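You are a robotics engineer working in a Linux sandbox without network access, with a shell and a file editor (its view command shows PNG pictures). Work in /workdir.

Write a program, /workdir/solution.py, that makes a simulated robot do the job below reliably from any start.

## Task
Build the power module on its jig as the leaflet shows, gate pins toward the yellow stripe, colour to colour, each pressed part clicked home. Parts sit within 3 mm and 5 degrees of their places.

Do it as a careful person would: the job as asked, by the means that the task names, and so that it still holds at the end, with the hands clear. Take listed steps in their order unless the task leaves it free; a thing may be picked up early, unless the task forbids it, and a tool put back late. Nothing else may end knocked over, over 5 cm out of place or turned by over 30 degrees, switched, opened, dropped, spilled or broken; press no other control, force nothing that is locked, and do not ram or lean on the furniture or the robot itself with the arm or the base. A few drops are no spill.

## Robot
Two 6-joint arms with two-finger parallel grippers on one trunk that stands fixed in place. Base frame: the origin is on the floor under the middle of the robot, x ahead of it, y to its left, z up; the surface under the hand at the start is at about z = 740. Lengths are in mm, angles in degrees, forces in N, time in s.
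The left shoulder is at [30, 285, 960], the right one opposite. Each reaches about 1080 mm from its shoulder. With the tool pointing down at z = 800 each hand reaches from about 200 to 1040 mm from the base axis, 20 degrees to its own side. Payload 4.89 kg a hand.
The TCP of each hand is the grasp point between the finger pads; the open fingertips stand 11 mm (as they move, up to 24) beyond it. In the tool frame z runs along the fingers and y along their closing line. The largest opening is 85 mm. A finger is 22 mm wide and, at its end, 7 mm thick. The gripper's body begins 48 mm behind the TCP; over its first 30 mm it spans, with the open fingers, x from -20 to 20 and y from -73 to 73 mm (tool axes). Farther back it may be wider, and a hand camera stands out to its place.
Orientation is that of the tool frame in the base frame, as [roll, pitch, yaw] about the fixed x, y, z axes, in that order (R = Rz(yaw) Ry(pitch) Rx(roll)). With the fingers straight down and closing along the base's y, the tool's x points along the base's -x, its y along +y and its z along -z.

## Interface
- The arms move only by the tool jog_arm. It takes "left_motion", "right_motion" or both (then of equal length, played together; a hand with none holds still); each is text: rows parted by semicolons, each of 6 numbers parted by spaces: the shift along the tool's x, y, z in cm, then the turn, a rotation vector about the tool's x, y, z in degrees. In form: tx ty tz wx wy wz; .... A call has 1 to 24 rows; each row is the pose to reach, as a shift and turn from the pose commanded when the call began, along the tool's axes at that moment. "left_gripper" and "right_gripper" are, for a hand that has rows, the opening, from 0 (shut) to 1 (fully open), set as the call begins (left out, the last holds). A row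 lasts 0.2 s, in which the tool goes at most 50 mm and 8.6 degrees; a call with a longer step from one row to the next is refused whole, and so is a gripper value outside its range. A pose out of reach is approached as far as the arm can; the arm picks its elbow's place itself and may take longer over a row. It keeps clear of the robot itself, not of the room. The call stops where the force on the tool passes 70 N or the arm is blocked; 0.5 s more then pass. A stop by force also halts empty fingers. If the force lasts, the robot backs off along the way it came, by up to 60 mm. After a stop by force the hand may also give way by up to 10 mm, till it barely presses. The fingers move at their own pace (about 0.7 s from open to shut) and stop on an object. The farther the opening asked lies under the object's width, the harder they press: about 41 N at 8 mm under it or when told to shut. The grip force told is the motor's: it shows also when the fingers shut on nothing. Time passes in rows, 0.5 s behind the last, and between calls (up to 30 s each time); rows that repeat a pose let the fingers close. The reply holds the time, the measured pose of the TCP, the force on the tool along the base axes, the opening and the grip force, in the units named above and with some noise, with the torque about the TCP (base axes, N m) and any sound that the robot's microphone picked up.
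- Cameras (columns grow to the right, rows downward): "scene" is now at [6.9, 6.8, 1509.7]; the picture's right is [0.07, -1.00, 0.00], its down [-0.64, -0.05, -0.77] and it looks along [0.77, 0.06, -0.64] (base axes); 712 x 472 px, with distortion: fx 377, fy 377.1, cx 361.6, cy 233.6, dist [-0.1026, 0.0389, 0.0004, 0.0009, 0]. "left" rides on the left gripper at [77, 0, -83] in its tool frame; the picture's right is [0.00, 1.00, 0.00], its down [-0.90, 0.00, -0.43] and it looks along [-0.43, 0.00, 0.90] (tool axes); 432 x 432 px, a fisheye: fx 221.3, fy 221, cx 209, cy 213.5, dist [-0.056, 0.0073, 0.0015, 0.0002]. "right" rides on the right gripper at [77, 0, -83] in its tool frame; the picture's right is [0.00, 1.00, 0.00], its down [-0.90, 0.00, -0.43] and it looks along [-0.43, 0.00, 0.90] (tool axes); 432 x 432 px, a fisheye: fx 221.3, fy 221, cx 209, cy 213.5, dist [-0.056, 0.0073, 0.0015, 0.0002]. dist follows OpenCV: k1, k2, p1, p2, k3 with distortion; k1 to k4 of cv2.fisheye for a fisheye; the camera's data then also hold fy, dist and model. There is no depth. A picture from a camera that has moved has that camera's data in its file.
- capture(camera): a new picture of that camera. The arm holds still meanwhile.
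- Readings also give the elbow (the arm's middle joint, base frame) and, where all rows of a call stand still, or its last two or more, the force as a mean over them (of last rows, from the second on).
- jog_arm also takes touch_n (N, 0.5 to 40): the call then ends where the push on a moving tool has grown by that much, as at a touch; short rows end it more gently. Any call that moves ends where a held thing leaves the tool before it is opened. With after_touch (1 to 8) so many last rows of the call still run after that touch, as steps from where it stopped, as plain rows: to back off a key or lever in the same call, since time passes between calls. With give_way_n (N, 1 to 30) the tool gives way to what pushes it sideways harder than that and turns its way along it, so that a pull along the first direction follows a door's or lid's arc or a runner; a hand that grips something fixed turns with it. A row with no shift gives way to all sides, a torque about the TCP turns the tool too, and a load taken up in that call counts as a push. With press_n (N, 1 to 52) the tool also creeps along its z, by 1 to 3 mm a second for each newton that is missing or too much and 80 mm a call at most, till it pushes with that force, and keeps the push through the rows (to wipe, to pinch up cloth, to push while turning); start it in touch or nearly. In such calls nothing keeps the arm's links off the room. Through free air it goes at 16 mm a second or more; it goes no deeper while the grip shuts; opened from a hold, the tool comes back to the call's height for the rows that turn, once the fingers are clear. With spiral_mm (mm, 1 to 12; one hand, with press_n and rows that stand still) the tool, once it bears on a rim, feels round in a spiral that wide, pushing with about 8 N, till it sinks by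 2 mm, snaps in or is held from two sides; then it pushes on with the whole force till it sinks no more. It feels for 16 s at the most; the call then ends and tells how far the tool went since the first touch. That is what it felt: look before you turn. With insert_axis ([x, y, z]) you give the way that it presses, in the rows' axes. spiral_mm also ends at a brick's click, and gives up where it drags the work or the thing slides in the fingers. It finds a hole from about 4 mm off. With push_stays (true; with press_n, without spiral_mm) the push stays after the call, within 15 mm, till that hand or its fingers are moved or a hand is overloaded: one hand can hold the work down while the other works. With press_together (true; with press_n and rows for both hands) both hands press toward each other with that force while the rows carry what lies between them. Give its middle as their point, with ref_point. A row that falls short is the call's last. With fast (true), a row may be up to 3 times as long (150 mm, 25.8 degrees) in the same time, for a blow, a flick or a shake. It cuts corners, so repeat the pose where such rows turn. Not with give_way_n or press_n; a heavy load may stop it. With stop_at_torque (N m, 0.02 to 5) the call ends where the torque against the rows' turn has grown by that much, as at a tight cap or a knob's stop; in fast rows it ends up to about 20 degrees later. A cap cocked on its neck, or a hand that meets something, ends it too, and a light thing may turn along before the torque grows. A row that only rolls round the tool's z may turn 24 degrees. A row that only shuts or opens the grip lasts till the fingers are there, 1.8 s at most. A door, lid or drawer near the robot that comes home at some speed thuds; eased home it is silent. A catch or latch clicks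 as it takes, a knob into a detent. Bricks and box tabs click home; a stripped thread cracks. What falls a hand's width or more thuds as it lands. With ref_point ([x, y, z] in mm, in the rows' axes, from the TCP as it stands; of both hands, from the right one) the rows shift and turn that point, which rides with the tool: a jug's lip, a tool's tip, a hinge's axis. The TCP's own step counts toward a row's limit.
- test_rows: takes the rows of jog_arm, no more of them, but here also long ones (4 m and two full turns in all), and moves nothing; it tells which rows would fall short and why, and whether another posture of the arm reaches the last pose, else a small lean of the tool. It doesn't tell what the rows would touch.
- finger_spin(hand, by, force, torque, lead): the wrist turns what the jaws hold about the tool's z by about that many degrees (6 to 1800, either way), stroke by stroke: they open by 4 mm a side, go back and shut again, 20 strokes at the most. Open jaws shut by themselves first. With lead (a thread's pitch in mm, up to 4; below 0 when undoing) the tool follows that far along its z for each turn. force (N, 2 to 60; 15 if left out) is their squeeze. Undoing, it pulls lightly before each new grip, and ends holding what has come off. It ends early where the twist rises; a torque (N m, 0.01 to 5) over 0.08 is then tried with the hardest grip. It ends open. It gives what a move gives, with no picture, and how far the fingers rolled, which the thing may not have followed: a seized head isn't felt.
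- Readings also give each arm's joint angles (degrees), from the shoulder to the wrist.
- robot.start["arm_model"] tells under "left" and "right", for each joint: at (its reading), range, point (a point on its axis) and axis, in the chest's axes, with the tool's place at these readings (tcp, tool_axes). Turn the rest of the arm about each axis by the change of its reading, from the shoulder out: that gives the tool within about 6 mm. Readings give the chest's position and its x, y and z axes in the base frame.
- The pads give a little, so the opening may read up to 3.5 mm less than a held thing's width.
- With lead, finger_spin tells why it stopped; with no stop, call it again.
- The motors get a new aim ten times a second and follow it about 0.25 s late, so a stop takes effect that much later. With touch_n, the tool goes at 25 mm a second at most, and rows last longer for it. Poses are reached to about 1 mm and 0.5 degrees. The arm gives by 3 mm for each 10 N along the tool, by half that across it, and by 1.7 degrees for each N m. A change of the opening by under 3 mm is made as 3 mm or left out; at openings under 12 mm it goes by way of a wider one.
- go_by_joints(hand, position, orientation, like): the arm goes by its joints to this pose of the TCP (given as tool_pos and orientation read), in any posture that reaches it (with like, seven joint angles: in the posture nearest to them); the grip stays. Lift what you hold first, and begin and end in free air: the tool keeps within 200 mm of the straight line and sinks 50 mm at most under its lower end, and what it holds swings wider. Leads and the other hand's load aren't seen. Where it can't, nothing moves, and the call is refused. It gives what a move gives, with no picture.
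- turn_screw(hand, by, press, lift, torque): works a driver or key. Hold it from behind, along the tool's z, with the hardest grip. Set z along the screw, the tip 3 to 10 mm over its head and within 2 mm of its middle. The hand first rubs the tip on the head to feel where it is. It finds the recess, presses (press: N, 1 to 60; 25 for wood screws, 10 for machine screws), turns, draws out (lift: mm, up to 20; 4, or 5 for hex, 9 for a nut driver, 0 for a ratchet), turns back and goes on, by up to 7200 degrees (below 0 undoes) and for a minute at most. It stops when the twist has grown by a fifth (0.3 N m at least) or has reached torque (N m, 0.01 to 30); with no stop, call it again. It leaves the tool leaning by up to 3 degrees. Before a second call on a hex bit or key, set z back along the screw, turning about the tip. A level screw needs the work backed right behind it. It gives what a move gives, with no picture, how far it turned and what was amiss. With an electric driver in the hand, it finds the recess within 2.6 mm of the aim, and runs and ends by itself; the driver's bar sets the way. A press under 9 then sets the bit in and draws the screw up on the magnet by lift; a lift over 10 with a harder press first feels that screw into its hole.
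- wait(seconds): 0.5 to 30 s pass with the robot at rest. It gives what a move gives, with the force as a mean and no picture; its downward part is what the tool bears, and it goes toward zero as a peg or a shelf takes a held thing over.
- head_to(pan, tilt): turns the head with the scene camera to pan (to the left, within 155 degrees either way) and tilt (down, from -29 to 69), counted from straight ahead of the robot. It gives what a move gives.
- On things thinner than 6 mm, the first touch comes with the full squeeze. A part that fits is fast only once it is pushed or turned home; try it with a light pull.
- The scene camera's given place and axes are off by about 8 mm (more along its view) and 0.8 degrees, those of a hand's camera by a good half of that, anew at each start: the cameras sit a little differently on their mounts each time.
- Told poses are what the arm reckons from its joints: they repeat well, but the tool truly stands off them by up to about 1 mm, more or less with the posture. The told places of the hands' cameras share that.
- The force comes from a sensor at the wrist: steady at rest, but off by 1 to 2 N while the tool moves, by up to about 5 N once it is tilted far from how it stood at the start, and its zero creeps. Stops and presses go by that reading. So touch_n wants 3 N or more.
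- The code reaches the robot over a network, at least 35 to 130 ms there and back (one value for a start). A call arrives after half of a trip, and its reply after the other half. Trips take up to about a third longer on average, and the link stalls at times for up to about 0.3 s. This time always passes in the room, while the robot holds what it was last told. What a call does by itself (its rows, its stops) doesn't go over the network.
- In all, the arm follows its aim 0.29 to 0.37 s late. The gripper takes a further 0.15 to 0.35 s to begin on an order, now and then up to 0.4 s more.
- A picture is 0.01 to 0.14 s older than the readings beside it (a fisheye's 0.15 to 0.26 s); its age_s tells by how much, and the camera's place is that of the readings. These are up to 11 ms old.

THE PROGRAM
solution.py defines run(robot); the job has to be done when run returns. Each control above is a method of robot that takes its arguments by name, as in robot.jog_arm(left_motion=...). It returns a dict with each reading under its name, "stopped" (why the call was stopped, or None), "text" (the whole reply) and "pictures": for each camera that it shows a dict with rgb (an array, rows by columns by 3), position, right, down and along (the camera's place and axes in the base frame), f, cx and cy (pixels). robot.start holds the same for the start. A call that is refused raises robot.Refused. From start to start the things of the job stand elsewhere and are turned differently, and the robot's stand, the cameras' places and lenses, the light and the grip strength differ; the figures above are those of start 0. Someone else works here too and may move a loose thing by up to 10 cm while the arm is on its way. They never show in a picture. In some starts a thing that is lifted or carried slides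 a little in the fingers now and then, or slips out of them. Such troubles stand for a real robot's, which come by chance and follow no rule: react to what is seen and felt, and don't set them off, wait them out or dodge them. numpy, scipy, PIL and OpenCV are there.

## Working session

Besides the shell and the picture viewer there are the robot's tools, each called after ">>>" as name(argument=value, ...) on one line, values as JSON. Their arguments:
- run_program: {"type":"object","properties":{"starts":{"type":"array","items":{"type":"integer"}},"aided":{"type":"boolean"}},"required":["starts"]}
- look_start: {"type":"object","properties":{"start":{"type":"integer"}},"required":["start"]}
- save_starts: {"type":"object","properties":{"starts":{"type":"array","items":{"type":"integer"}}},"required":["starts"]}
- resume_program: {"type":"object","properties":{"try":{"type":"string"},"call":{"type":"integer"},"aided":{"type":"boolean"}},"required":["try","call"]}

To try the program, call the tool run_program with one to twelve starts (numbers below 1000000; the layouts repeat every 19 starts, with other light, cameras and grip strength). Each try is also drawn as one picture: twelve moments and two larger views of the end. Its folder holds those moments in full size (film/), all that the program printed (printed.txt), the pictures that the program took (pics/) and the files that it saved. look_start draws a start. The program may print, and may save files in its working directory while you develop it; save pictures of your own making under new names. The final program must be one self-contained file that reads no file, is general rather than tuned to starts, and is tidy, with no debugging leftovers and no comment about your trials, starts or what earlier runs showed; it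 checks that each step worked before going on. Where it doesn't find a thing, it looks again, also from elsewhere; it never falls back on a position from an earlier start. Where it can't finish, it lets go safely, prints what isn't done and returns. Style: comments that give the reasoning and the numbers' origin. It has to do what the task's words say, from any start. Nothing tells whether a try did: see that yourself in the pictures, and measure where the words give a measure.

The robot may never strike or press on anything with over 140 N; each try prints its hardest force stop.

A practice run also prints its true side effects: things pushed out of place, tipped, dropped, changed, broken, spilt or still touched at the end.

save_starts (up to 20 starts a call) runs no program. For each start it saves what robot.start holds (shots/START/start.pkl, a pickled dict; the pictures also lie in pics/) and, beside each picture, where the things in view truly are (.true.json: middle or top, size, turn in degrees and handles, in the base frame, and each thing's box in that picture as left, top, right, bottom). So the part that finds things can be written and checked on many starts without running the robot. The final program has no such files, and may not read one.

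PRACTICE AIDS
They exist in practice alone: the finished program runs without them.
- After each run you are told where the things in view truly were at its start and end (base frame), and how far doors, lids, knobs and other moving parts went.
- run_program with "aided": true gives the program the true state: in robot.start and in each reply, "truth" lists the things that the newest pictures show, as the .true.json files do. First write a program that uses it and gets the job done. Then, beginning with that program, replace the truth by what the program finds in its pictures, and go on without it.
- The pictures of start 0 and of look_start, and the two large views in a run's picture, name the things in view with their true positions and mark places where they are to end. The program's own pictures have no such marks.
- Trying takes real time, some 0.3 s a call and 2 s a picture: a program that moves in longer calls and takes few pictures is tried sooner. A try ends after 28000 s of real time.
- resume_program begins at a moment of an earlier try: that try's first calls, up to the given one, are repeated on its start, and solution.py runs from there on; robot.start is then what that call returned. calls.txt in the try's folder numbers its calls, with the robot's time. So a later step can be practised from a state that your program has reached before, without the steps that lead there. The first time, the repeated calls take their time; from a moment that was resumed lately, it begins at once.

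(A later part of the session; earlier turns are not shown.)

```bash
cd /workdir && wc -l src/*.py && cat dev/build.sh && cat src/i_job.py
```

```text
    91 src/a_head.py
   228 src/b_parts.py
   442 src/c_vision.py
    57 src/d_room.py
   240 src/e_arm.py
    62 src/f_calibration.py
   247 src/g_scene.py
   255 src/h_plan.py
   438 src/i_job.py
  2060 total
#!/bin/bash
# usage: dev/build.sh [main.py]  -> solution.py (with recorder, unless main is "final")
cd /workdir
python - "$@" <<'P'
import sys,glob
parts=[open(f).read().rstrip('\n') for f in sorted(glob.glob('src/*.py'))]
if sys.argv[1:]!=['final']:
    parts+=[open(f).read().rstrip('\n') for f in sys.argv[1:]]+[open('dev/recorder.py').read().rstrip('\n')]
else:
    import ast
    for k,text in enumerate(parts):
        gone={n for node in ast.walk(ast.parse(text)) if isinstance(node,ast.Expr) and isinstance(node.value,ast.Call) and getattr(node.value.func,'id','')=='dbg' for n in range(node.lineno,node.end_lineno+1)}
        parts[k]='\n'.join(l for n,l in enumerate(text.split('\n'),1) if n not in gone)
open('solution.py','w').write('\n\n\n'.join(parts)+'\n')
P
python -c "compile(open('/workdir/solution.py').read(),'s','exec')" && wc -l solution.py
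# ---------------------------------------------------------------------------------------------- the job

# The leaflet's steps in their order.
SEATS = ([Seat(BASEPLATE, 0, 0, BED_Z, 22, 5, -4, (0, 0, 5)), Seat(FRAME, 0, 0, FRAME_Z, 19, 1, 1, (0, -16, 18))]
         + [Seat(BUSHING, *POSTS[i], FLOOR_Z, 17, 6.5, 11, (0, 0, 18), 1) for i in (0, 3, 1, 2)]
         + [Seat(SUBSTRATE, x, BAY_Y, FLOOR_Z, 16, 9, 19, (0, LUG_Y, 37)) for x in BAYS]
         + [Seat(kind, x, BAY_Y, 29, 10, 7, 12, (0, 0, 38), 1) for kind, x in zip(TERMINALS, (-TERMINAL_X, TERMINAL_X))]
         + [Seat(HEADER, x, HEADER_Y, 29, 10, 5.5, 11.5, (0, 12.5, 19), 1) for x in BAYS]
         + [Seat(LID, 0, LID_Y, FRAME_TOP, 21, 9, 1.2, (0, -8, 6), 1)]
         + [Seat(kind, x, BAY_Y + LUG_Y, LID_TOP, 15, 10, 7, (0, 0, 19), 1) for kind, x in zip(COVERS, BAYS)]
         + [Seat(BAR, 0, HEADER_Y, 48, 8, 4.5, 3, (0, 0, 12), 1)])


class Builder:
    def __init__(self, robot):
        self.hands = [Hand(robot, 'left'), Hand(robot, 'right')]
        self.scene = Scene()
        self.move = None            # the last one begun
        self.source = None          # where its part was taken from
        self.placed = None          # the part that has been let go in its seat, till it is pressed home

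    # Looking

    def park(self, hand):
        rest = shift(520, hand.sign * 620, 960) @ POINTING_DOWN
        if distance(hand.T, rest) > 20:
            hand.travel(rest, self.scene.obstacles())

    def use(self, hand):
        """Only one arm is over the bench at a time."""
        for other in self.hands:
            if other is not hand:
                self.park(other)

    def look(self, hand):
        view = hand.view(*hand.photograph())
        return self.scene.balanced(view, [Body(hand.load.shape, hand.T @ hand.load.T)] if hand.load else [])

    def hover(self, hand, point, reach, opening=20.0, bound_for=None, slant=0, bearing=0):
        """Bring a camera over a point, as near to that slant as the arm can, and turned to suit the next pose."""
        self.use(hand)
        obstacles = self.scene.obstacles()
        for more in range(0, 49 - slant, 8):
            poses = hand.sight_poses(np.r_[point[:2], BENCH_Z], reach + more, slant + more, bearing)
            gap, lowest = hand.room(poses, obstacles, (opening,))
            poses = poses[(gap > 10) & (lowest > TRAVEL_HEIGHT + 2)]
            if len(poses) > 3:
                effort = hand.effort(poses) + (0 if bound_for is None else 1.5 * hand.effort(poses, bound_for))
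                return hand.travel(poses[np.argmin(effort)], obstacles, opening)
        raise Setback('the %s hand cannot look at %s' % (hand.side, np.round(point[:2])))

    def nearer_hand(self, point):
        return self.hands[int(point[1] < 0)]

    def sweep(self, stagger):
        """Pictures of the whole strip of bench that the arms can reach.  Each shows some 180 mm around."""
        shots = []
        for hand, columns in zip(self.hands, ((50, 300, 550), (-450, -200))):
            for x, y in [(735, y) for y in columns] + [(955, y) for y in columns[::-1]]:
                self.hover(hand, (x, y + stagger), 285)
                shots.append((hand, hand.photograph()))
        return shots

    def get_bearings(self, stagger):
        """Find the jig, calibrate both cameras on it, and chart the bench with all parts."""
        scene, shots = self.scene, self.sweep(stagger)
        scene.module = [Body(JIG, find_jig([scene.balanced(hand.view(*shot)) for hand, shot in shots]))]
        for hand in self.hands[::-1]:
            self.use(hand)
            views = []
            for goal in calibration_poses(hand, scene.module[0].T, scene.obstacles()):
                hand.travel(goal, scene.obstacles())
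                views.append(self.look(hand))
            scene.module[0].T = calibrate(hand, views, scene.module[0].T)
        views = [scene.balanced(hand.view(*shot)) for hand, shot in shots]
        scene.chart(views)
        scene.recognise(views, [view.eye for view in views], 200)

    def survey(self, kind, point, reach, least=LIKELY, hunches=()):
        """Look for a part from three sides, which also finds it askew or on top of the module."""
        hand, views = self.nearer_hand(point), []
        for choices in ((-80, -50, -25), (0,), (80, 50, 25)):
            for bearing in choices:
                with contextlib.suppress(Setback):
                    self.hover(hand, point, 190 + reach / 3, slant=28 * (bearing != 0), bearing=bearing)
                    views.append(self.look(hand))
                    break
        wide = reach > 60           # the rim of a wide search is seen poorly, so what it finds gets a second look
        part = len(views) > 1 and self.scene.locate(kind, views, point, reach, FAINT if wide else least, hunches)
        if part and wide:
            return self.survey(kind, part.middle, 30, least, [part.T])
        if part:
            self.scene.loose.append(part)
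            self.scene.strays = [stray for stray in self.scene.strays if not overlap(stray, part)]

    def scan(self, point):
        """Look for parts that lie on the bench around a point."""
        point = np.clip(point[:2], (650, -520), (955, 620))
        self.hover(self.nearer_hand(point), point, 260)
        view = self.look(self.nearer_hand(point))
        self.scene.update(view, view.eye, 190)

    def search(self, kind):
        """Look for a missing part: where it was lost, on the module, all over the bench, then at what is odd."""
        scene = self.scene
        hints, scene.hints = scene.hints[::-1], []

        def visit(points, *survey):
            for point in points:
                with contextlib.suppress(Setback):
                    if scene.missing(kind):
                        self.survey(kind, point, *survey) if survey else self.scan(point)

        for least in (LIKELY, FAINT):       # when it is nowhere else, a poor match is worth a try
            visit(hints)
            visit(hints, 110, least)
            visit([hint[:2] + step for hint in hints for step in ((-70, 70), (-70, -70))])
            visit([apply(scene.module[0].T, side * 70 * X) for side in (-1, 1)], 80, least)
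            visit([(x, y + stagger) for stagger in (0, 125) for y in range(-450, 551, 250) for x in (735, 955)])
            visit([stray.middle for stray in scene.strays], 40, least)
        if scene.missing(kind):
            raise DeadEnd('a %s is nowhere to be seen' % kind.name)

    # Moving a part

    def plan(self, parts, seat):
        """Of these parts the one that needs the fewest moves, and its first move."""
        planners = [Planner(self.scene, self.hands, part, seat) for part in parts]
        for stops in range(4):
            for planner in planners:
                move = planner.first_move(planner.part.T, stops)
                if move:
                    dbg('plan', seat.kind.name, 'stops', stops, move.hand.side, 'w', move.grip.width, 'lean', lean_of(planner.part.T @ move.grasp),
                        lean_of(move.target @ move.grasp), 'to', move.target[:3, 3], 'merit', move.merit, len(planner.known))
                    return planner.part, move
        for planner in planners:
            move = planner.push()
            if move:
                dbg('plan push', move.hand.side, planner.part.middle, (move.target - planner.part.T)[:3, 3], lean_of(planner.part.T @ move.grasp))
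                return planner.part, move
        self.scene.strays = []
        self.doubt(parts[0], 'no way was found to take the %s')

    def doubt(self, part, complaint):
        """Give up the move; the part will be measured anew, from several sides."""
        self.scene.doubts.append(part.middle)
        raise Setback(complaint % part.shape.name)

    def inspect(self, part, move):
        """Look at a part from close above; returns it as it is found there, and the view."""
        kind, place = part.shape, part.middle
        self.hover(move.hand, place, 190 if kind.large else 162, move.opening, part.T @ move.grasp)
        view = self.look(move.hand)
        self.scene.update(view, place, 75)
        found = [body for body in self.scene.loose if body.shape is kind and np.linalg.norm(body.middle - place) < 25]
        if not found:
            self.scene.hints.append(place)
            raise Setback('the %s is no longer where it was' % kind.name)
        return min(found, key=lambda body: np.linalg.norm(body.middle - place)), view

    def above(self, hand, goal, opening):
        """The pose straight over `goal` at which the hand and its load are at the height for travelling."""
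        lowest = hand.room(goal[None], self.scene.obstacles(), (opening,), hand.load, -90)[1][0]
        return raised(goal, max(15, TRAVEL_HEIGHT + 2 - lowest))

    def confirm(self, part, top_view, view):
        """Refine a part's pose by a second view, from over the grasp; is it still there, and does it lie that way?"""
        kind, others = part.shape, [body for body in self.scene.bodies if body is not part]
        flats = [Flat(v, part.middle, kind.radius + 35, 1.0 + kind.large) for v in (top_view, view)]
        steep = view.eye[2] - BENCH_Z > 0.5 * np.linalg.norm(view.eye - part.middle)
        judged = [self.scene.judge(kind, T, flats[:1 + steep], others) for T in [part.T] + part.rivals * int(steep)]
        merit, _, best = max(judged, key=lambda entry: entry[0])
        misread = merit > judged[0][0] + 0.08
        part.T = (best if misread else judged[0][2]).T
        evidence = fit(part, [view], others, HELD_FAST, reaches=(2.5,))[1] + flats[1].likeness(part)
        dbg('hover fit', steep, np.array([j[0] for j in judged]), evidence, part.middle)
        if misread or evidence < 0.6:
            self.doubt(part, 'the %s does not lie as it seemed to')

    def pick(self, part, move, top_view):
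        """Take a part.  The pads give, so the opening may read 3.5 mm less than its width."""
        hand, scene, width = move.hand, self.scene, move.grip.width
        self.use(hand)
        hand.travel(self.above(hand, backed(part.T @ move.grasp, 12), width), scene.obstacles(), move.opening)
        if not part.surveyed:
            self.confirm(part, top_view, self.look(hand))
        goal = part.T @ move.grasp
        if hand.posture(goal[None])[1][0] < 1:
            self.doubt(part, 'the %s is out of reach after all')
        hand.approach(backed(goal, 12), goal, 2.5)
        dbg('at grasp', (inverse(goal) @ hand.T)[:3, 3], rotation_vector(inverse(goal) @ hand.T))
        arrived = distance(hand.T, goal) < 3
        if arrived:
            hand.grip(0)
        if not (arrived and max(1.0, width - 3.5) < hand.opening < width + 1.5):
            dbg('opening', hand.opening, width)
            hand.grip(move.opening)
            hand.go(backed(hand.aim, 15))
            scene.misses.append(goal)
            self.doubt(part, 'the fingers did not get hold of the %s as they should')
        hand.load, hand.holds = Body(part.shape, centred(inverse(hand.T) @ part.T, move)), True
        scene.loose.remove(part)
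        self.source = None if part.askew else part.T

    def push(self, part, move):
        """Slide a part along with the shut fingertips.  It may turn or fall over, so it is measured anew."""
        hand, start = move.hand, part.T @ move.grasp
        self.use(hand)
        hand.travel(self.above(hand, start, 0), self.scene.obstacles(), 0)
        if not hand.approach(raised(start, 12), start, 2.5):
            hand.feel(move.target @ move.grasp, force=2 * TOUCH)
            part.T = shift(*(hand.T - start)[:2, 3], 0) @ part.T
        self.doubt(part, 'the %s has to be pushed into the open first')

    def set_down(self, move, target):
        hand, scene = move.hand, self.scene
        goal = target @ inverse(hand.load.T)
        hand.travel(self.above(hand, goal, hand.opening), scene.obstacles())
        hand.approach(raised(goal, 9), raised(goal, -3), 1.2)
        dbg('set down', hand.T[2, 3] - goal[2, 3], hand.force)
        scene.loose.append(Body(hand.load.shape, target))
        hand.load = None
        hand.grip(opening_for(move.grip, 3))

    # Fitting a part

    def locate_module(self, view, held=()):
        """Set the module where this view shows it, which takes out the error of this arm in this posture."""
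        module = self.scene.module
        T, quality = fit(module[0], [view], [*self.scene.bodies, *held], FLAT,
                         riders=[body for body in module[1:] if body.shape.large])
        change = T @ np.linalg.inv(module[0].T)
        dbg('module', quality, T[:3, 3] - module[0].T[:3, 3], heading_of(T) - heading_of(module[0].T))
        if quality < 0.5:
            raise Setback('the module does not look as it should')
        for body in module:
            body.T = change @ body.T
        return change

    def locate_load(self, hand, view):
        """A plate may have slid or tipped between the pads, which tells at its ends."""
        held = Body(hand.load.shape, hand.T @ hand.load.T)
        T, quality = max((fit(held, [view], self.scene.bodies, (5, 1, 8, 1, 5, 2), hand.T[:3, :3], reaches)
                          for reaches in ((2.5, 1.5), (8, 4, 2.5, 1.5))),
                         key=lambda found: found[1] - distance(found[0], held.T) / 100)
        dbg('in hand', quality, (inverse(hand.T) @ T)[:3, 3] - hand.load.T[:3, 3], rotation_vector(inverse(hand.T) @ T @ inverse(hand.load.T)))
        if quality < 0.5:
            raise Setback('the %s is not in the fingers as it was taken' % held.shape.name)
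        hand.load.T = inverse(hand.T) @ T

    def insert(self, move, seat):
        """Bring the held part into its seat, with a light push only."""
        hand, scene, kind = move.hand, self.scene, seat.kind
        clicks = hand.clicks
        for _ in range(2):
            hand.travel(raised(move.target, seat.entry + 9) @ inverse(hand.load.T), scene.obstacles())
            view = self.look(hand)
            if kind.plate:
                self.locate_load(hand, view)
            move.target = self.locate_module(view, [Body(kind, hand.T @ hand.load.T)]) @ move.target
            goal = move.target @ inverse(hand.load.T)
            hand.go(raised(goal, seat.entry + 8))
            hand.feel(raised(goal, -5), 1.5)
            dbg('   feel', (inverse(move.target) @ hand.T @ hand.load.T)[:3, 3], 'F', hand.force, 'o', hand.opening)
            if hand.T[2, 3] - goal[2, 3] > seat.slack:
                hand.jog([hand.aim] * 3, press_n=9, spiral_mm=3)
                dbg('   spiral', (inverse(move.target) @ hand.T @ hand.load.T)[:3, 3], 'F', hand.force, 'o', hand.opening)
            if -3.5 < hand.T[2, 3] - goal[2, 3] < seat.slack or hand.clicks > clicks:
                return
        scene.misses.append(self.source @ move.grasp)
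        raise Setback('the %s does not go into its seat' % kind.name)

    def press_home(self, hand, seat, clicks):
        """Push on the placed part with shut fingertips, since it would slide between the pads; tells if it is home."""
        place, goals, leans = self.placed.T, [], []
        yaws = (90, 270) if seat.kind is HEADER else ANY_TURN       # the fingers' flat side passes beside its pins
        for angle, yaw, lean in itertools.product(seat.kind.turns[:2], yaws, range(0, 19, 3)):
            T = place @ turn(Z, angle) @ shift(*seat.top) @ turn(Z, yaw) @ POINTING_DOWN
            tipped = rotation_vector(hand.toward_shoulder(T[:3, 3], lean))
            goals.append(nudged(T, np.r_[0, 0, 0, tipped], T[:3, 3]) @ shift(0, 0, -fingertip(0)))
            leans.append(lean)
        goals = np.array(goals)
        gap = hand.room(goals, self.scene.obstacles(without=self.placed), (0,))[0]
        # Under load the fingertips creep away from the shoulder: they press on the near side, to creep onto the part.
        reach = np.linalg.norm(goals[:, :3, 3] - hand.shoulder, axis=1)
        cost = hand.effort(goals) + 40 * np.array(leans) + 10 * reach - 60 * np.clip(gap, 0, 4) + 9999 * (gap < 0)
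        goal = goals[cost.argmin()]
        hand.rise(100)
        hand.go(raised(goal, hand.aim[2, 3] - goal[2, 3]), 0, rest=3)
        for force, aside in ((30, 0), (50, 0.8), (50, -0.8)) if seat.clicks else ((6, 0), (15, 0)):
            aim = shift(*aside * place[:3, 1]) @ goal
            hand.go(raised(aim, 12), rest=1)
            touched = hand.feel(raised(aim, -4), 2)
            if touched and hand.T[2, 3] - goal[2, 3] < seat.slack + 1:
                hand.jog([hand.aim] * 8, press_n=force)
            height = hand.T[2, 3] - goal[2, 3]
            dbg('   press', force, touched, height, hand.force, 'lean', leans[cost.argmin()], gap[cost.argmin()], 'clicks', self.clicks - clicks)
            hand.go(raised(hand.aim, 40))       # the press has left the commanded pose up to 27 mm too deep
            if touched and abs(height) < 1.8 and self.clicks >= clicks + seat.clicks:
                return True
        return touched and abs(height) < 1.0        # all the way down under the hardest push, though no click was heard

    @property
    def clicks(self):
        return sum(hand.clicks for hand in self.hands)

    def recover(self):
        """Get back to empty hands, high over the bench.  A part that is still held is set down again."""
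        for hand in self.hands:
            if hand.load and hand.holds:
                self.set_down(self.move, self.move.target if self.source is None else self.source)
            elif hand.load:
                self.scene.hints.append(apply(hand.T @ hand.load.T, hand.load.shape.middle))
                hand.load = None
            hand.rise(90)

    def find(self, kind):
        """Clear up what was lost or doubted, and return the parts of a kind that may be taken next."""
        scene = self.scene
        for part in [body for body in scene.loose if any(math.dist(body.middle, place) < 10 for place in scene.doubts)]:
            scene.doubts = [place for place in scene.doubts if math.dist(part.middle, place) >= 10]
            scene.loose.remove(part)
            self.survey(part.shape, part.middle, 45, hunches=[part.T])
            if scene.missing(part.shape):
                scene.hints.append(part.middle)
        if scene.missing(kind):
            self.search(kind)
        parts = [body for body in scene.loose if body.shape is kind]
        return [body for body in parts if body.askew] or parts      # a fallen one may be in the way of the others

    def advance(self, seat):
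        """One move toward filling a seat; returns the hand that is to press the part, if it is in."""
        scene, parts, view = self.scene, self.find(seat.kind), None
        if parts[0].askew and seat.holds(parts[0].T, scene.module[0].T):    # it fell right into its place
            hand, place = self.nearer_hand(parts[0].middle), scene.module[0].T @ seat.offset
            self.hover(hand, place[:3, 3], 200)
            place = self.locate_module(self.look(hand)) @ place
            scene.loose.remove(parts[0])
            return self.settle(hand, Body(seat.kind, place))
        part, move = self.plan(parts, seat)
        for _ in range(0 if part.surveyed else 2):
            hand = move.hand
            part, view = self.inspect(part, move)
            part, move = self.plan([part], seat)
            if move.hand is hand:
                break
        if not move.grip:
            return self.push(part, move)
        self.move = move
        self.pick(part, move, view)
        if not move.final:
            return self.set_down(move, move.target)
        self.insert(move, seat)
        move.hand.load = None
        move.hand.grip(opening_for(move.grip, 2.5))
        return self.settle(move.hand, Body(seat.kind, move.target))

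    def settle(self, hand, part):
        self.placed = part
        self.scene.module.append(part)
        return hand

    def fit_part(self, seat):
        """Fill a seat.  A part may need four moves; the other rounds are for mishaps."""
        clicks, hand = self.clicks, None
        for _ in range(16):
            try:
                self.recover()
                hand = hand or self.advance(seat)
                if hand and self.press_home(hand, seat, clicks):
                    return
                if hand:
                    hand = None
                    self.scene.loose.append(self.scene.module.pop())
                    self.doubt(self.placed, 'the %s is not home')
            except Setback as setback:
                print(setback)
        raise DeadEnd('the %s could not be fitted' % seat.kind.name)

    def begin(self):
        for stagger in (0, 70, -70):
            try:
                return self.get_bearings(stagger)
            except Setback as setback:
                print(setback)
                self.recover()
        raise DeadEnd('the jig was not found')

    def review(self):
        """A last look at the module: the names of the parts in plain sight that do not show as they should."""
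        module, hand = self.scene.module, self.nearer_hand(self.scene.module[0].middle)
        self.hover(hand, module[0].middle, 220)
        view = self.look(hand)
        self.locate_module(view)
        dbg('review', np.array([(Edges(view, part, module, 2.5).expected, fit(part, [view], module, HELD_FAST, reaches=(2.5,))[1]) for part in module[1:]]).T)
        return [part.shape.name for part in module[1:] if Edges(view, part, module, 2.5).expected > 30
                and fit(part, [view], module, HELD_FAST, reaches=(2.5,))[1] < 0.3]

    def withdraw(self):
        """Leave the work with empty hands.  A part that cannot be put back is lowered till it rests on something."""
        with contextlib.suppress(Setback):
            self.recover()
        for hand in self.hands:
            with contextlib.suppress(Setback):
                if hand.load:
                    hand.load = None
                    hand.feel(raised(hand.aim, BENCH_Z - hand.T[2, 3]))
                    hand.grip(hand.opening + 8)
                hand.rise(130)
                self.park(hand)


def backed(T, height):
    """A tool pose raised, but along the pads' faces if they are not upright."""
    return shift(*height * unit(Z - T[:3, 1] * T[2, 1])) @ T


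def centred(T, move):
    """A held part's pose in the tool's frame, once the pads have drawn it to their middle and squared it."""
    line = apply(pose(T[:3, :3]), move.grip.line)
    line *= np.sign(line[1])
    middle = apply(T, move.grip.middle)
    return nudged(T, np.r_[0, -middle[1], 0, np.degrees(np.cross(line, Y))], middle)


def run(robot):
    builder, to_do = Builder(robot), list(SEATS)
    try:
        builder.begin()
        while to_do:
            builder.fit_part(to_do[0])
            to_do.pop(0)
        amiss = builder.review()
        print('The module is built.' if not amiss else 'Fitted, but not seen in place: ' + ', '.join(amiss))
    except (DeadEnd, Setback) as reason:
        print('Stopped: %s. Not fitted: %s' % (reason, ', '.join(seat.kind.name for seat in to_do) or 'nothing'))
    finally:
        builder.withdraw()
```

```bash
cd /workdir && cat src/h_plan.py
```

```text
# ---------------------------------------------------------------------------------------------- planning

STEEPEST = 61.0                 # the hand leans no further than this: its wrist would meet the bench
LEAST_GAP = 1.0


class Seat:
    """A part's place in the module, in the jig's frame."""

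    def __init__(self, kind, x, y, z, entry, slack, floor, top, clicks=0):
        self.kind, self.offset = kind, shift(x, y, z)
        self.entry = entry          # how far above its place the part can first touch the module
        self.slack = slack          # a part that has sunk to this height is in
        self.floor = floor          # the fingertips stay above this height of the part
        self.top = np.array(top)    # the point of the part that the fingertips push on
        self.clicks = clicks        # how often it clicks as it goes home

    def holds(self, T, jig):
        """Whether a part at pose T sits in this place, though perhaps not yet pressed home."""
        offset = inverse(jig @ self.offset) @ T
        turned = 0 if self.kind is BUSHING else min(angle_between(offset, turn(Z, angle)) for angle in self.kind.turns)
        return np.hypot(*offset[:2, 3]) < 2.5 and -3 < offset[2, 3] < self.slack and offset[2, 2] > 0.98 and turned < 10


def floor_of(T, spare):
    """The bench as a plane in a part's own frame, `spare` higher: the normal, and the level along it."""
    return (*T[2, :3].round(3), round(BENCH_Z - T[2, 3] + spare, 1))


@functools.lru_cache(maxsize=400)
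def grasps(kind, grip, floors, steepest, askew=False):
    """Tool poses, in the part's frame, that take it by a grip and keep the fingertips above each floor.

    The closing line stays level.  Only for a plate, which has no other grip to offer when it lies far away,
    may it slope, and for a part that lies `askew` on the first floor.  Returns the poses and their merits, the best
    first: a grasp is the better, the more of the faces it holds, the nearer to their middle, and the less it leans.
    """
    normals, levels = np.array(floors)[:, :3], np.array(floors)[:, 3]
    poses, merits = [], []
    slopes_ = (0, -6, 6, -12, 12, -18, 18) if kind.large and min(steepest) > 45 else (0,)
    for angle, slope in itertools.product(np.arange(-60, 61, 7.5), slopes_):
        along = apply(turn(grip.line, angle), -unit(normals[0] - grip.line * (normals[0] @ grip.line)))
        leans = np.degrees(np.arccos(np.clip(-normals @ along, -1, 1)))
        if np.any(np.abs(normals @ grip.line) > (0.1 + 0.65 * askew, 0.1)) or np.any(leans > steepest):
            continue
        across = np.cross(grip.line, along)
        u, v = grip.face @ along, grip.face @ across
        lag = grip.width / 2 * abs(math.sin(math.radians(slope)))       # one fingertip is behind the other
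        for offset in grip.offsets:
            corners = grip.middle + np.outer((offset - 11, offset + 11), across)
            deepest = min(np.min((levels - corners @ normals.T) / (normals @ along) - (1.5 * lag, 0)),
                          u[np.abs(v - offset) <= 11].max(initial=-99) + 4 + lag,
                          np.min((kind.corners - grip.middle) @ along) + 34 + 99 * kind.large)
            for depth in deepest - np.array((0, 3, 5, 8, 11) if askew else (0, 4)):
                held = (np.abs(v - offset) <= 11) & (u < depth - lag) & (u > depth - 36)
                share = held.sum() / min(len(u), 130)
                # A small part that reaches less than 5 mm between the pads may be squeezed out at their tips.
                if share > (0.5 if kind.large else 0.2) and (kind.large or askew or depth - u[held].min() > 5):
                    merit = 3 * min(share, 0.7) - 0.08 * abs(offset if kind.large else v[held].mean()) ** 0.9 \
                        - 0.02 * abs(offset) - 0.1 * (deepest - depth) - np.sum(leans ** 2) / 3000 - 0.15 * abs(slope)
                    T = pose(np.c_[across, grip.line, along], grip.middle + offset * across) @ turn(X, slope) \
                        @ shift(0, 0, depth - fingertip(grip.width))
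                    poses += [T, T @ turn(Z, 180)]
                    merits += [merit] * 2
    order = np.argsort(merits, kind='stable')[::-1]
    return np.array(poses).reshape(-1, 4, 4)[order], np.array(merits)[order]


class Move:
    """One pick and place: `grasp` is the tool in the part's frame, `target` where the part is to go.

    Without a grip, the part is pushed there with the shut fingertips.
    """

    def __init__(self, hand, grip, spare, grasp, target, merit, final=False):
        self.hand, self.grip, self.grasp, self.target, self.merit, self.final = hand, grip, grasp, target, merit, final
        self.opening = opening_for(grip, spare) if grip else 0.0


def opening_for(grip, spare):
    """An opening that leaves `spare` on either side.  Under 12 mm the fingers would go by way of a wider one."""
    return max(14.0, grip.width + 2 * spare)


class Planner:
    """Finds the first of the fewest moves that bring a loose part into its seat.

    The last move takes the part from above, so that the push goes straight along the fingers.  The moves
    before it set the part down on a free spot: nearer, turned, upright, or within the other hand's reach.
    """

    def __init__(self, scene, hands, part, seat):
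        self.scene, self.hands, self.part, self.kind, self.seat = scene, hands, part, part.shape, seat
        self.targets = [scene.module[0].T @ seat.offset @ turn(Z, angle) for angle in self.kind.turns]
        self.obstacles = scene.obstacles(without=part)
        self.occupied = scene.obstacles(without=part, also=scene.stands.values())
        self.known = {}

    def lies_askew(self, T):
        return self.part.askew and T is self.part.T

    def comfort(self, hand, poses, openings, load=None):
        """A merit for the room around each pose; minus infinity where the hand cannot go there and leave."""
        gap = hand.room(poses, self.obstacles, openings, load)[0]
        # A leaning hand needs more leeway: a small turn of the part swings its wrist a long way.
        leeway = np.minimum(hand.posture(poses)[1] - 10 * (1 + poses[:, 2, 2]), hand.posture(raised(poses, 55))[1] + 3)
        merit = -1.2 / np.clip(gap, 1, 12) - 4 / np.clip(leeway, 5, 25)
        return np.where((gap > LEAST_GAP) & (leeway > 5), merit, -np.inf)

    def picks(self, hand, grip, T, poses, merits, count):
        """The best grasps that can be taken at pose T: (grasps, merits, spare room beside the pads)."""
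        for miss in self.scene.misses:
            if distance(miss, T) < self.kind.radius + 40:
                merits = merits - 2 * (np.sum(((T @ poses)[:, :3, 1:3] * miss[:3, 1:3]).sum(1) ** 2, 1) > 1.95)
        for spare in (4.5, 2.5):
            total = merits + self.comfort(hand, T @ poses, (grip.width, opening_for(grip, spare))) + 0.2 * spare
            best = [i for i in np.argsort(-total)[:count] if np.isfinite(total[i])]
            if best:
                return poses[best], total[best], spare
        return poses[:0], merits[:0], 0

    def seatings(self, floor):
        """For each hand and grip, the grasps that fit at the seat.  The hand leans only if it has to."""
        if floor not in self.known:
            for steepest in (1, 16, 31):
                self.known[floor] = found = []
                for hand, grip, target in itertools.product(self.hands, self.kind.grips, self.targets):
                    poses, merits = grasps(self.kind, grip, (floor, (0, 0, 1, self.seat.floor)), (steepest,) * 2)
                    if len(poses) and not grip.for_carrying:
                        merits = merits + self.comfort(hand, target @ poses, (grip.width, opening_for(grip, 2.5)))
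                        # The camera should hang over the module, not beyond its end.
                        eyes = apply(inverse(self.scene.module[0].T), (target @ poses @ hand.mount)[:, :3, 3])
                        merits -= np.maximum(np.abs(eyes[:, 0]) - 90, 0) / 60
                        fits = np.isfinite(merits)
                        if fits.any():
                            found.append((hand, grip, target, poses[fits], merits[fits]))
                if found:
                    break
        return self.known[floor]

    def insertion(self, T):
        if T[2, 2] < 0.9 or self.lies_askew(T):
            return None
        moves = []
        for hand, grip, target, poses, merits in self.seatings(floor_of(T, 0.7)):
            poses, merits, spare = self.picks(hand, grip, T, poses, merits, 1)
            moves += [Move(hand, grip, spare, grasp, target, merit, True) for grasp, merit in zip(poses, merits)]
        return max(moves, key=lambda move: move.merit, default=None)

    def spots(self):
        """Free places on the bench, roomy ones near the way from the part to the module first."""
        points = np.array([(x, y, BENCH_Z) for x in range(640, 941, 12) for y in range(-520, 621, 12)])
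        free = np.linalg.norm(self.occupied.outside(points), axis=-1).min(1)
        edge = np.array([self.scene.inside(point) for point in points])
        way = sum(np.linalg.norm(points - end, axis=1) for end in (self.part.middle, self.targets[0][:3, 3]))
        merit = np.minimum(free, self.kind.radius + 45) + np.minimum(edge, 90) / 3 - way / 20 \
            - np.maximum(points[:, 0] - 760, 0) / 8
        merit[(free < min(self.kind.radius, 30) + 8) | (edge < 45)] = -np.inf
        chosen = []
        while len(chosen) < 12 and np.isfinite(merit.max()):
            chosen.append(points[merit.argmax()])
            merit[np.linalg.norm(points - chosen[-1], axis=1) < 55] = -np.inf
        return chosen

    def transfers(self, T, spot, rest):
        """The best move from pose T to each of a dozen ways of resting on a spot."""
        targets = np.array([self.kind.resting(rest, *spot[:2], yaw) for yaw in range(0, 360, 30)])
        free = np.array([self.scene.fits(Body(self.kind, target), self.occupied) for target in targets])
        # A plate from its stand is too thin for the fingertips, and a bushing on its head leaves them too little
        # room: both are gripped deeply all the same, and let go some millimetres over the bench.
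        fall = 9 * (self.kind.risers[0] > 0 and T[2, 3] > BENCH_Z + 8) + 7 * (self.kind is BUSHING and T[2, 2] < -0.9)
        best = {}
        for hand, grip in itertools.product(self.hands, self.kind.grips):
            key = (hand, grip, T.tobytes(), rest.tobytes())
                floors = (floor_of(T, 0.7), floor_of(targets[0], 1.2 - fall))
                self.known[key] = self.picks(
                    hand, grip, T, *grasps(self.kind, grip, floors, (STEEPEST,) * 2, self.lies_askew(T)), 40)
            poses, merits, spare = self.known[key]
            if len(poses) and free.any():
                placed = raised(targets[free][:, None] @ poses, fall).reshape(-1, 4, 4)
                total = merits + self.comfort(hand, placed, (grip.width, opening_for(grip, 3))).reshape(-1, len(poses))
                total -= hand.effort(placed, T @ poses[0]).reshape(total.shape) / 500 + 0.5 * grip.for_carrying
                for index, row in zip(np.flatnonzero(free), total):
                    if np.isfinite(row.max()) and (index not in best or row.max() > best[index].merit):
                        best[index] = Move(hand, grip, spare, poses[row.argmax()], targets[index], row.max())
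        return list(best.values())

    def can_right(self, rest):
        """Whether one move is enough to stand the part up from this way of resting."""
        floors = tuple(floor_of(self.kind.resting(way, 0, 0, 0), spare) for way, spare in ((rest, 0.7), (UPRIGHT, 1.2)))
        return any(len(grasps(self.kind, grip, floors, (STEEPEST,) * 2)[0]) for grip in self.kind.grips)

    def first_move(self, T, stops, spots=None):
        """The best first move from pose T if the part is set down `stops` times, with the merit of the whole way."""
        key = (T.tobytes(), stops)
        if key not in self.known and len(self.known) < 1500:       # a hopeless search must come to an end
            self.known[key] = self.insertion(T) if stops == 0 else None
            lying = pose(turn(Z, -heading_of(T))[:3, :3] @ T[:3, :3])
            rests = [UPRIGHT] if stops == 1 else [lying] if not self.lies_askew(T) and self.can_right(lying) \
                else filter(self.can_right, self.kind.rests)
            for spot, rest in itertools.product((spots or self.spots) if stops else [], rests):
                moves = []
                for move in self.transfers(T, spot, rest):
                    after = self.first_move(move.target, stops - 1, [spot] + self.spots[:4])
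                    if after:
                        move.merit += after.merit - 0.3 * (after.hand is not move.hand)
                        moves.append(move)
                if moves:
                    self.known[key] = max(moves, key=lambda move: move.merit)
                    break
        return self.known.get(key)

    def push(self):
        """A move that slides the part out into the open, or nearer, where no grasp can take it as it lies."""
        part, own, slides = self.part, Blocks(block_rows([self.part])), []
        for heading in range(0, 360, 15):
            steps = np.outer(np.arange(4, 61, 4), apply(turn(Z, heading), X))
            axes = np.tile(own.axes, (len(steps), 1, 1, 1))
            gap = gaps(own.middles + steps[:, None] + 2 * Z, axes, own.halves, own.radii, self.obstacles)
            ends = [end for end in part.middle + steps[np.minimum.accumulate(gap) > 0][1::3]
                    if self.scene.inside(end) > min(40, self.scene.inside(part.middle))
                    and end[0] < max(900, part.middle[0])]
            slides += [(self.elbow_room(end) - max(0, end[0] - 850) / 3, end - part.middle) for end in ends]
        for _, step in sorted(slides, key=lambda slide: -slide[0]):
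            moves = [move for hand in self.hands for move in self.pushes(hand, step, own)]
            if moves:
                return max(moves, key=lambda move: move.merit)
        return None

    def pushes(self, hand, step, own):
        """The ways for a hand to put its shut fingertips 2.5 mm behind the part, low down, and push it by `step`."""
        part, way = self.part, unit(step)
        tip = np.array([(x, y, fingertip(0)) for x in (-11, 11) for y in (-7.3, 7.3)])
        backs = np.arange(0, self.kind.radius + 30, 1.5)
        ledges = self.scene.ledges(np.r_[(part.middle - (self.kind.radius + 3) * way)[:2], BENCH_Z + part.top], 9)
        heights = [part.base + 1.5] + [ledge + 1.1 for ledge in ledges if part.base + 2 < ledge < part.top - 1.8]
        heading = math.degrees(math.atan2(way[1], way[0]))
        for (lean, bearing), yaw in itertools.product([(0, 0), *itertools.product((15, 30), (0, -35, 35))], ANY_TURN):
            T = hand.toward_shoulder(part.middle, lean, bearing) @ turn(Z, heading + yaw) @ POINTING_DOWN
            corners = apply(T, tip)
            for height in heights:
                low = shift(*part.middle[:2] - corners.mean(0)[:2], BENCH_Z + height - corners[:, 2].min()) @ T
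                starts = np.array([shift(*-back * way) @ low for back in backs])
                for start in starts[hand.room(starts, own, (0,))[0] > 2.5][:1]:
                    way_through = np.array([shift(*share * step) @ start for share in np.linspace(0, 1, 6)])
                    merit = self.comfort(hand, way_through, (0,)).min() - lean / 40 - (height - part.base) / 20
                    if np.isfinite(merit):
                        yield Move(hand, None, 0, inverse(part.T) @ start, shift(*step) @ part.T, merit)

    def elbow_room(self, point):
        """The distance from a point to the nearest thing that is not below it, up to 60 mm."""
        outside = np.einsum('fij,fj->fi', self.obstacles.axes, self.obstacles.outside(point))
        return np.linalg.norm(outside[outside[:, 2] < 2], axis=1).min(initial=60)
```

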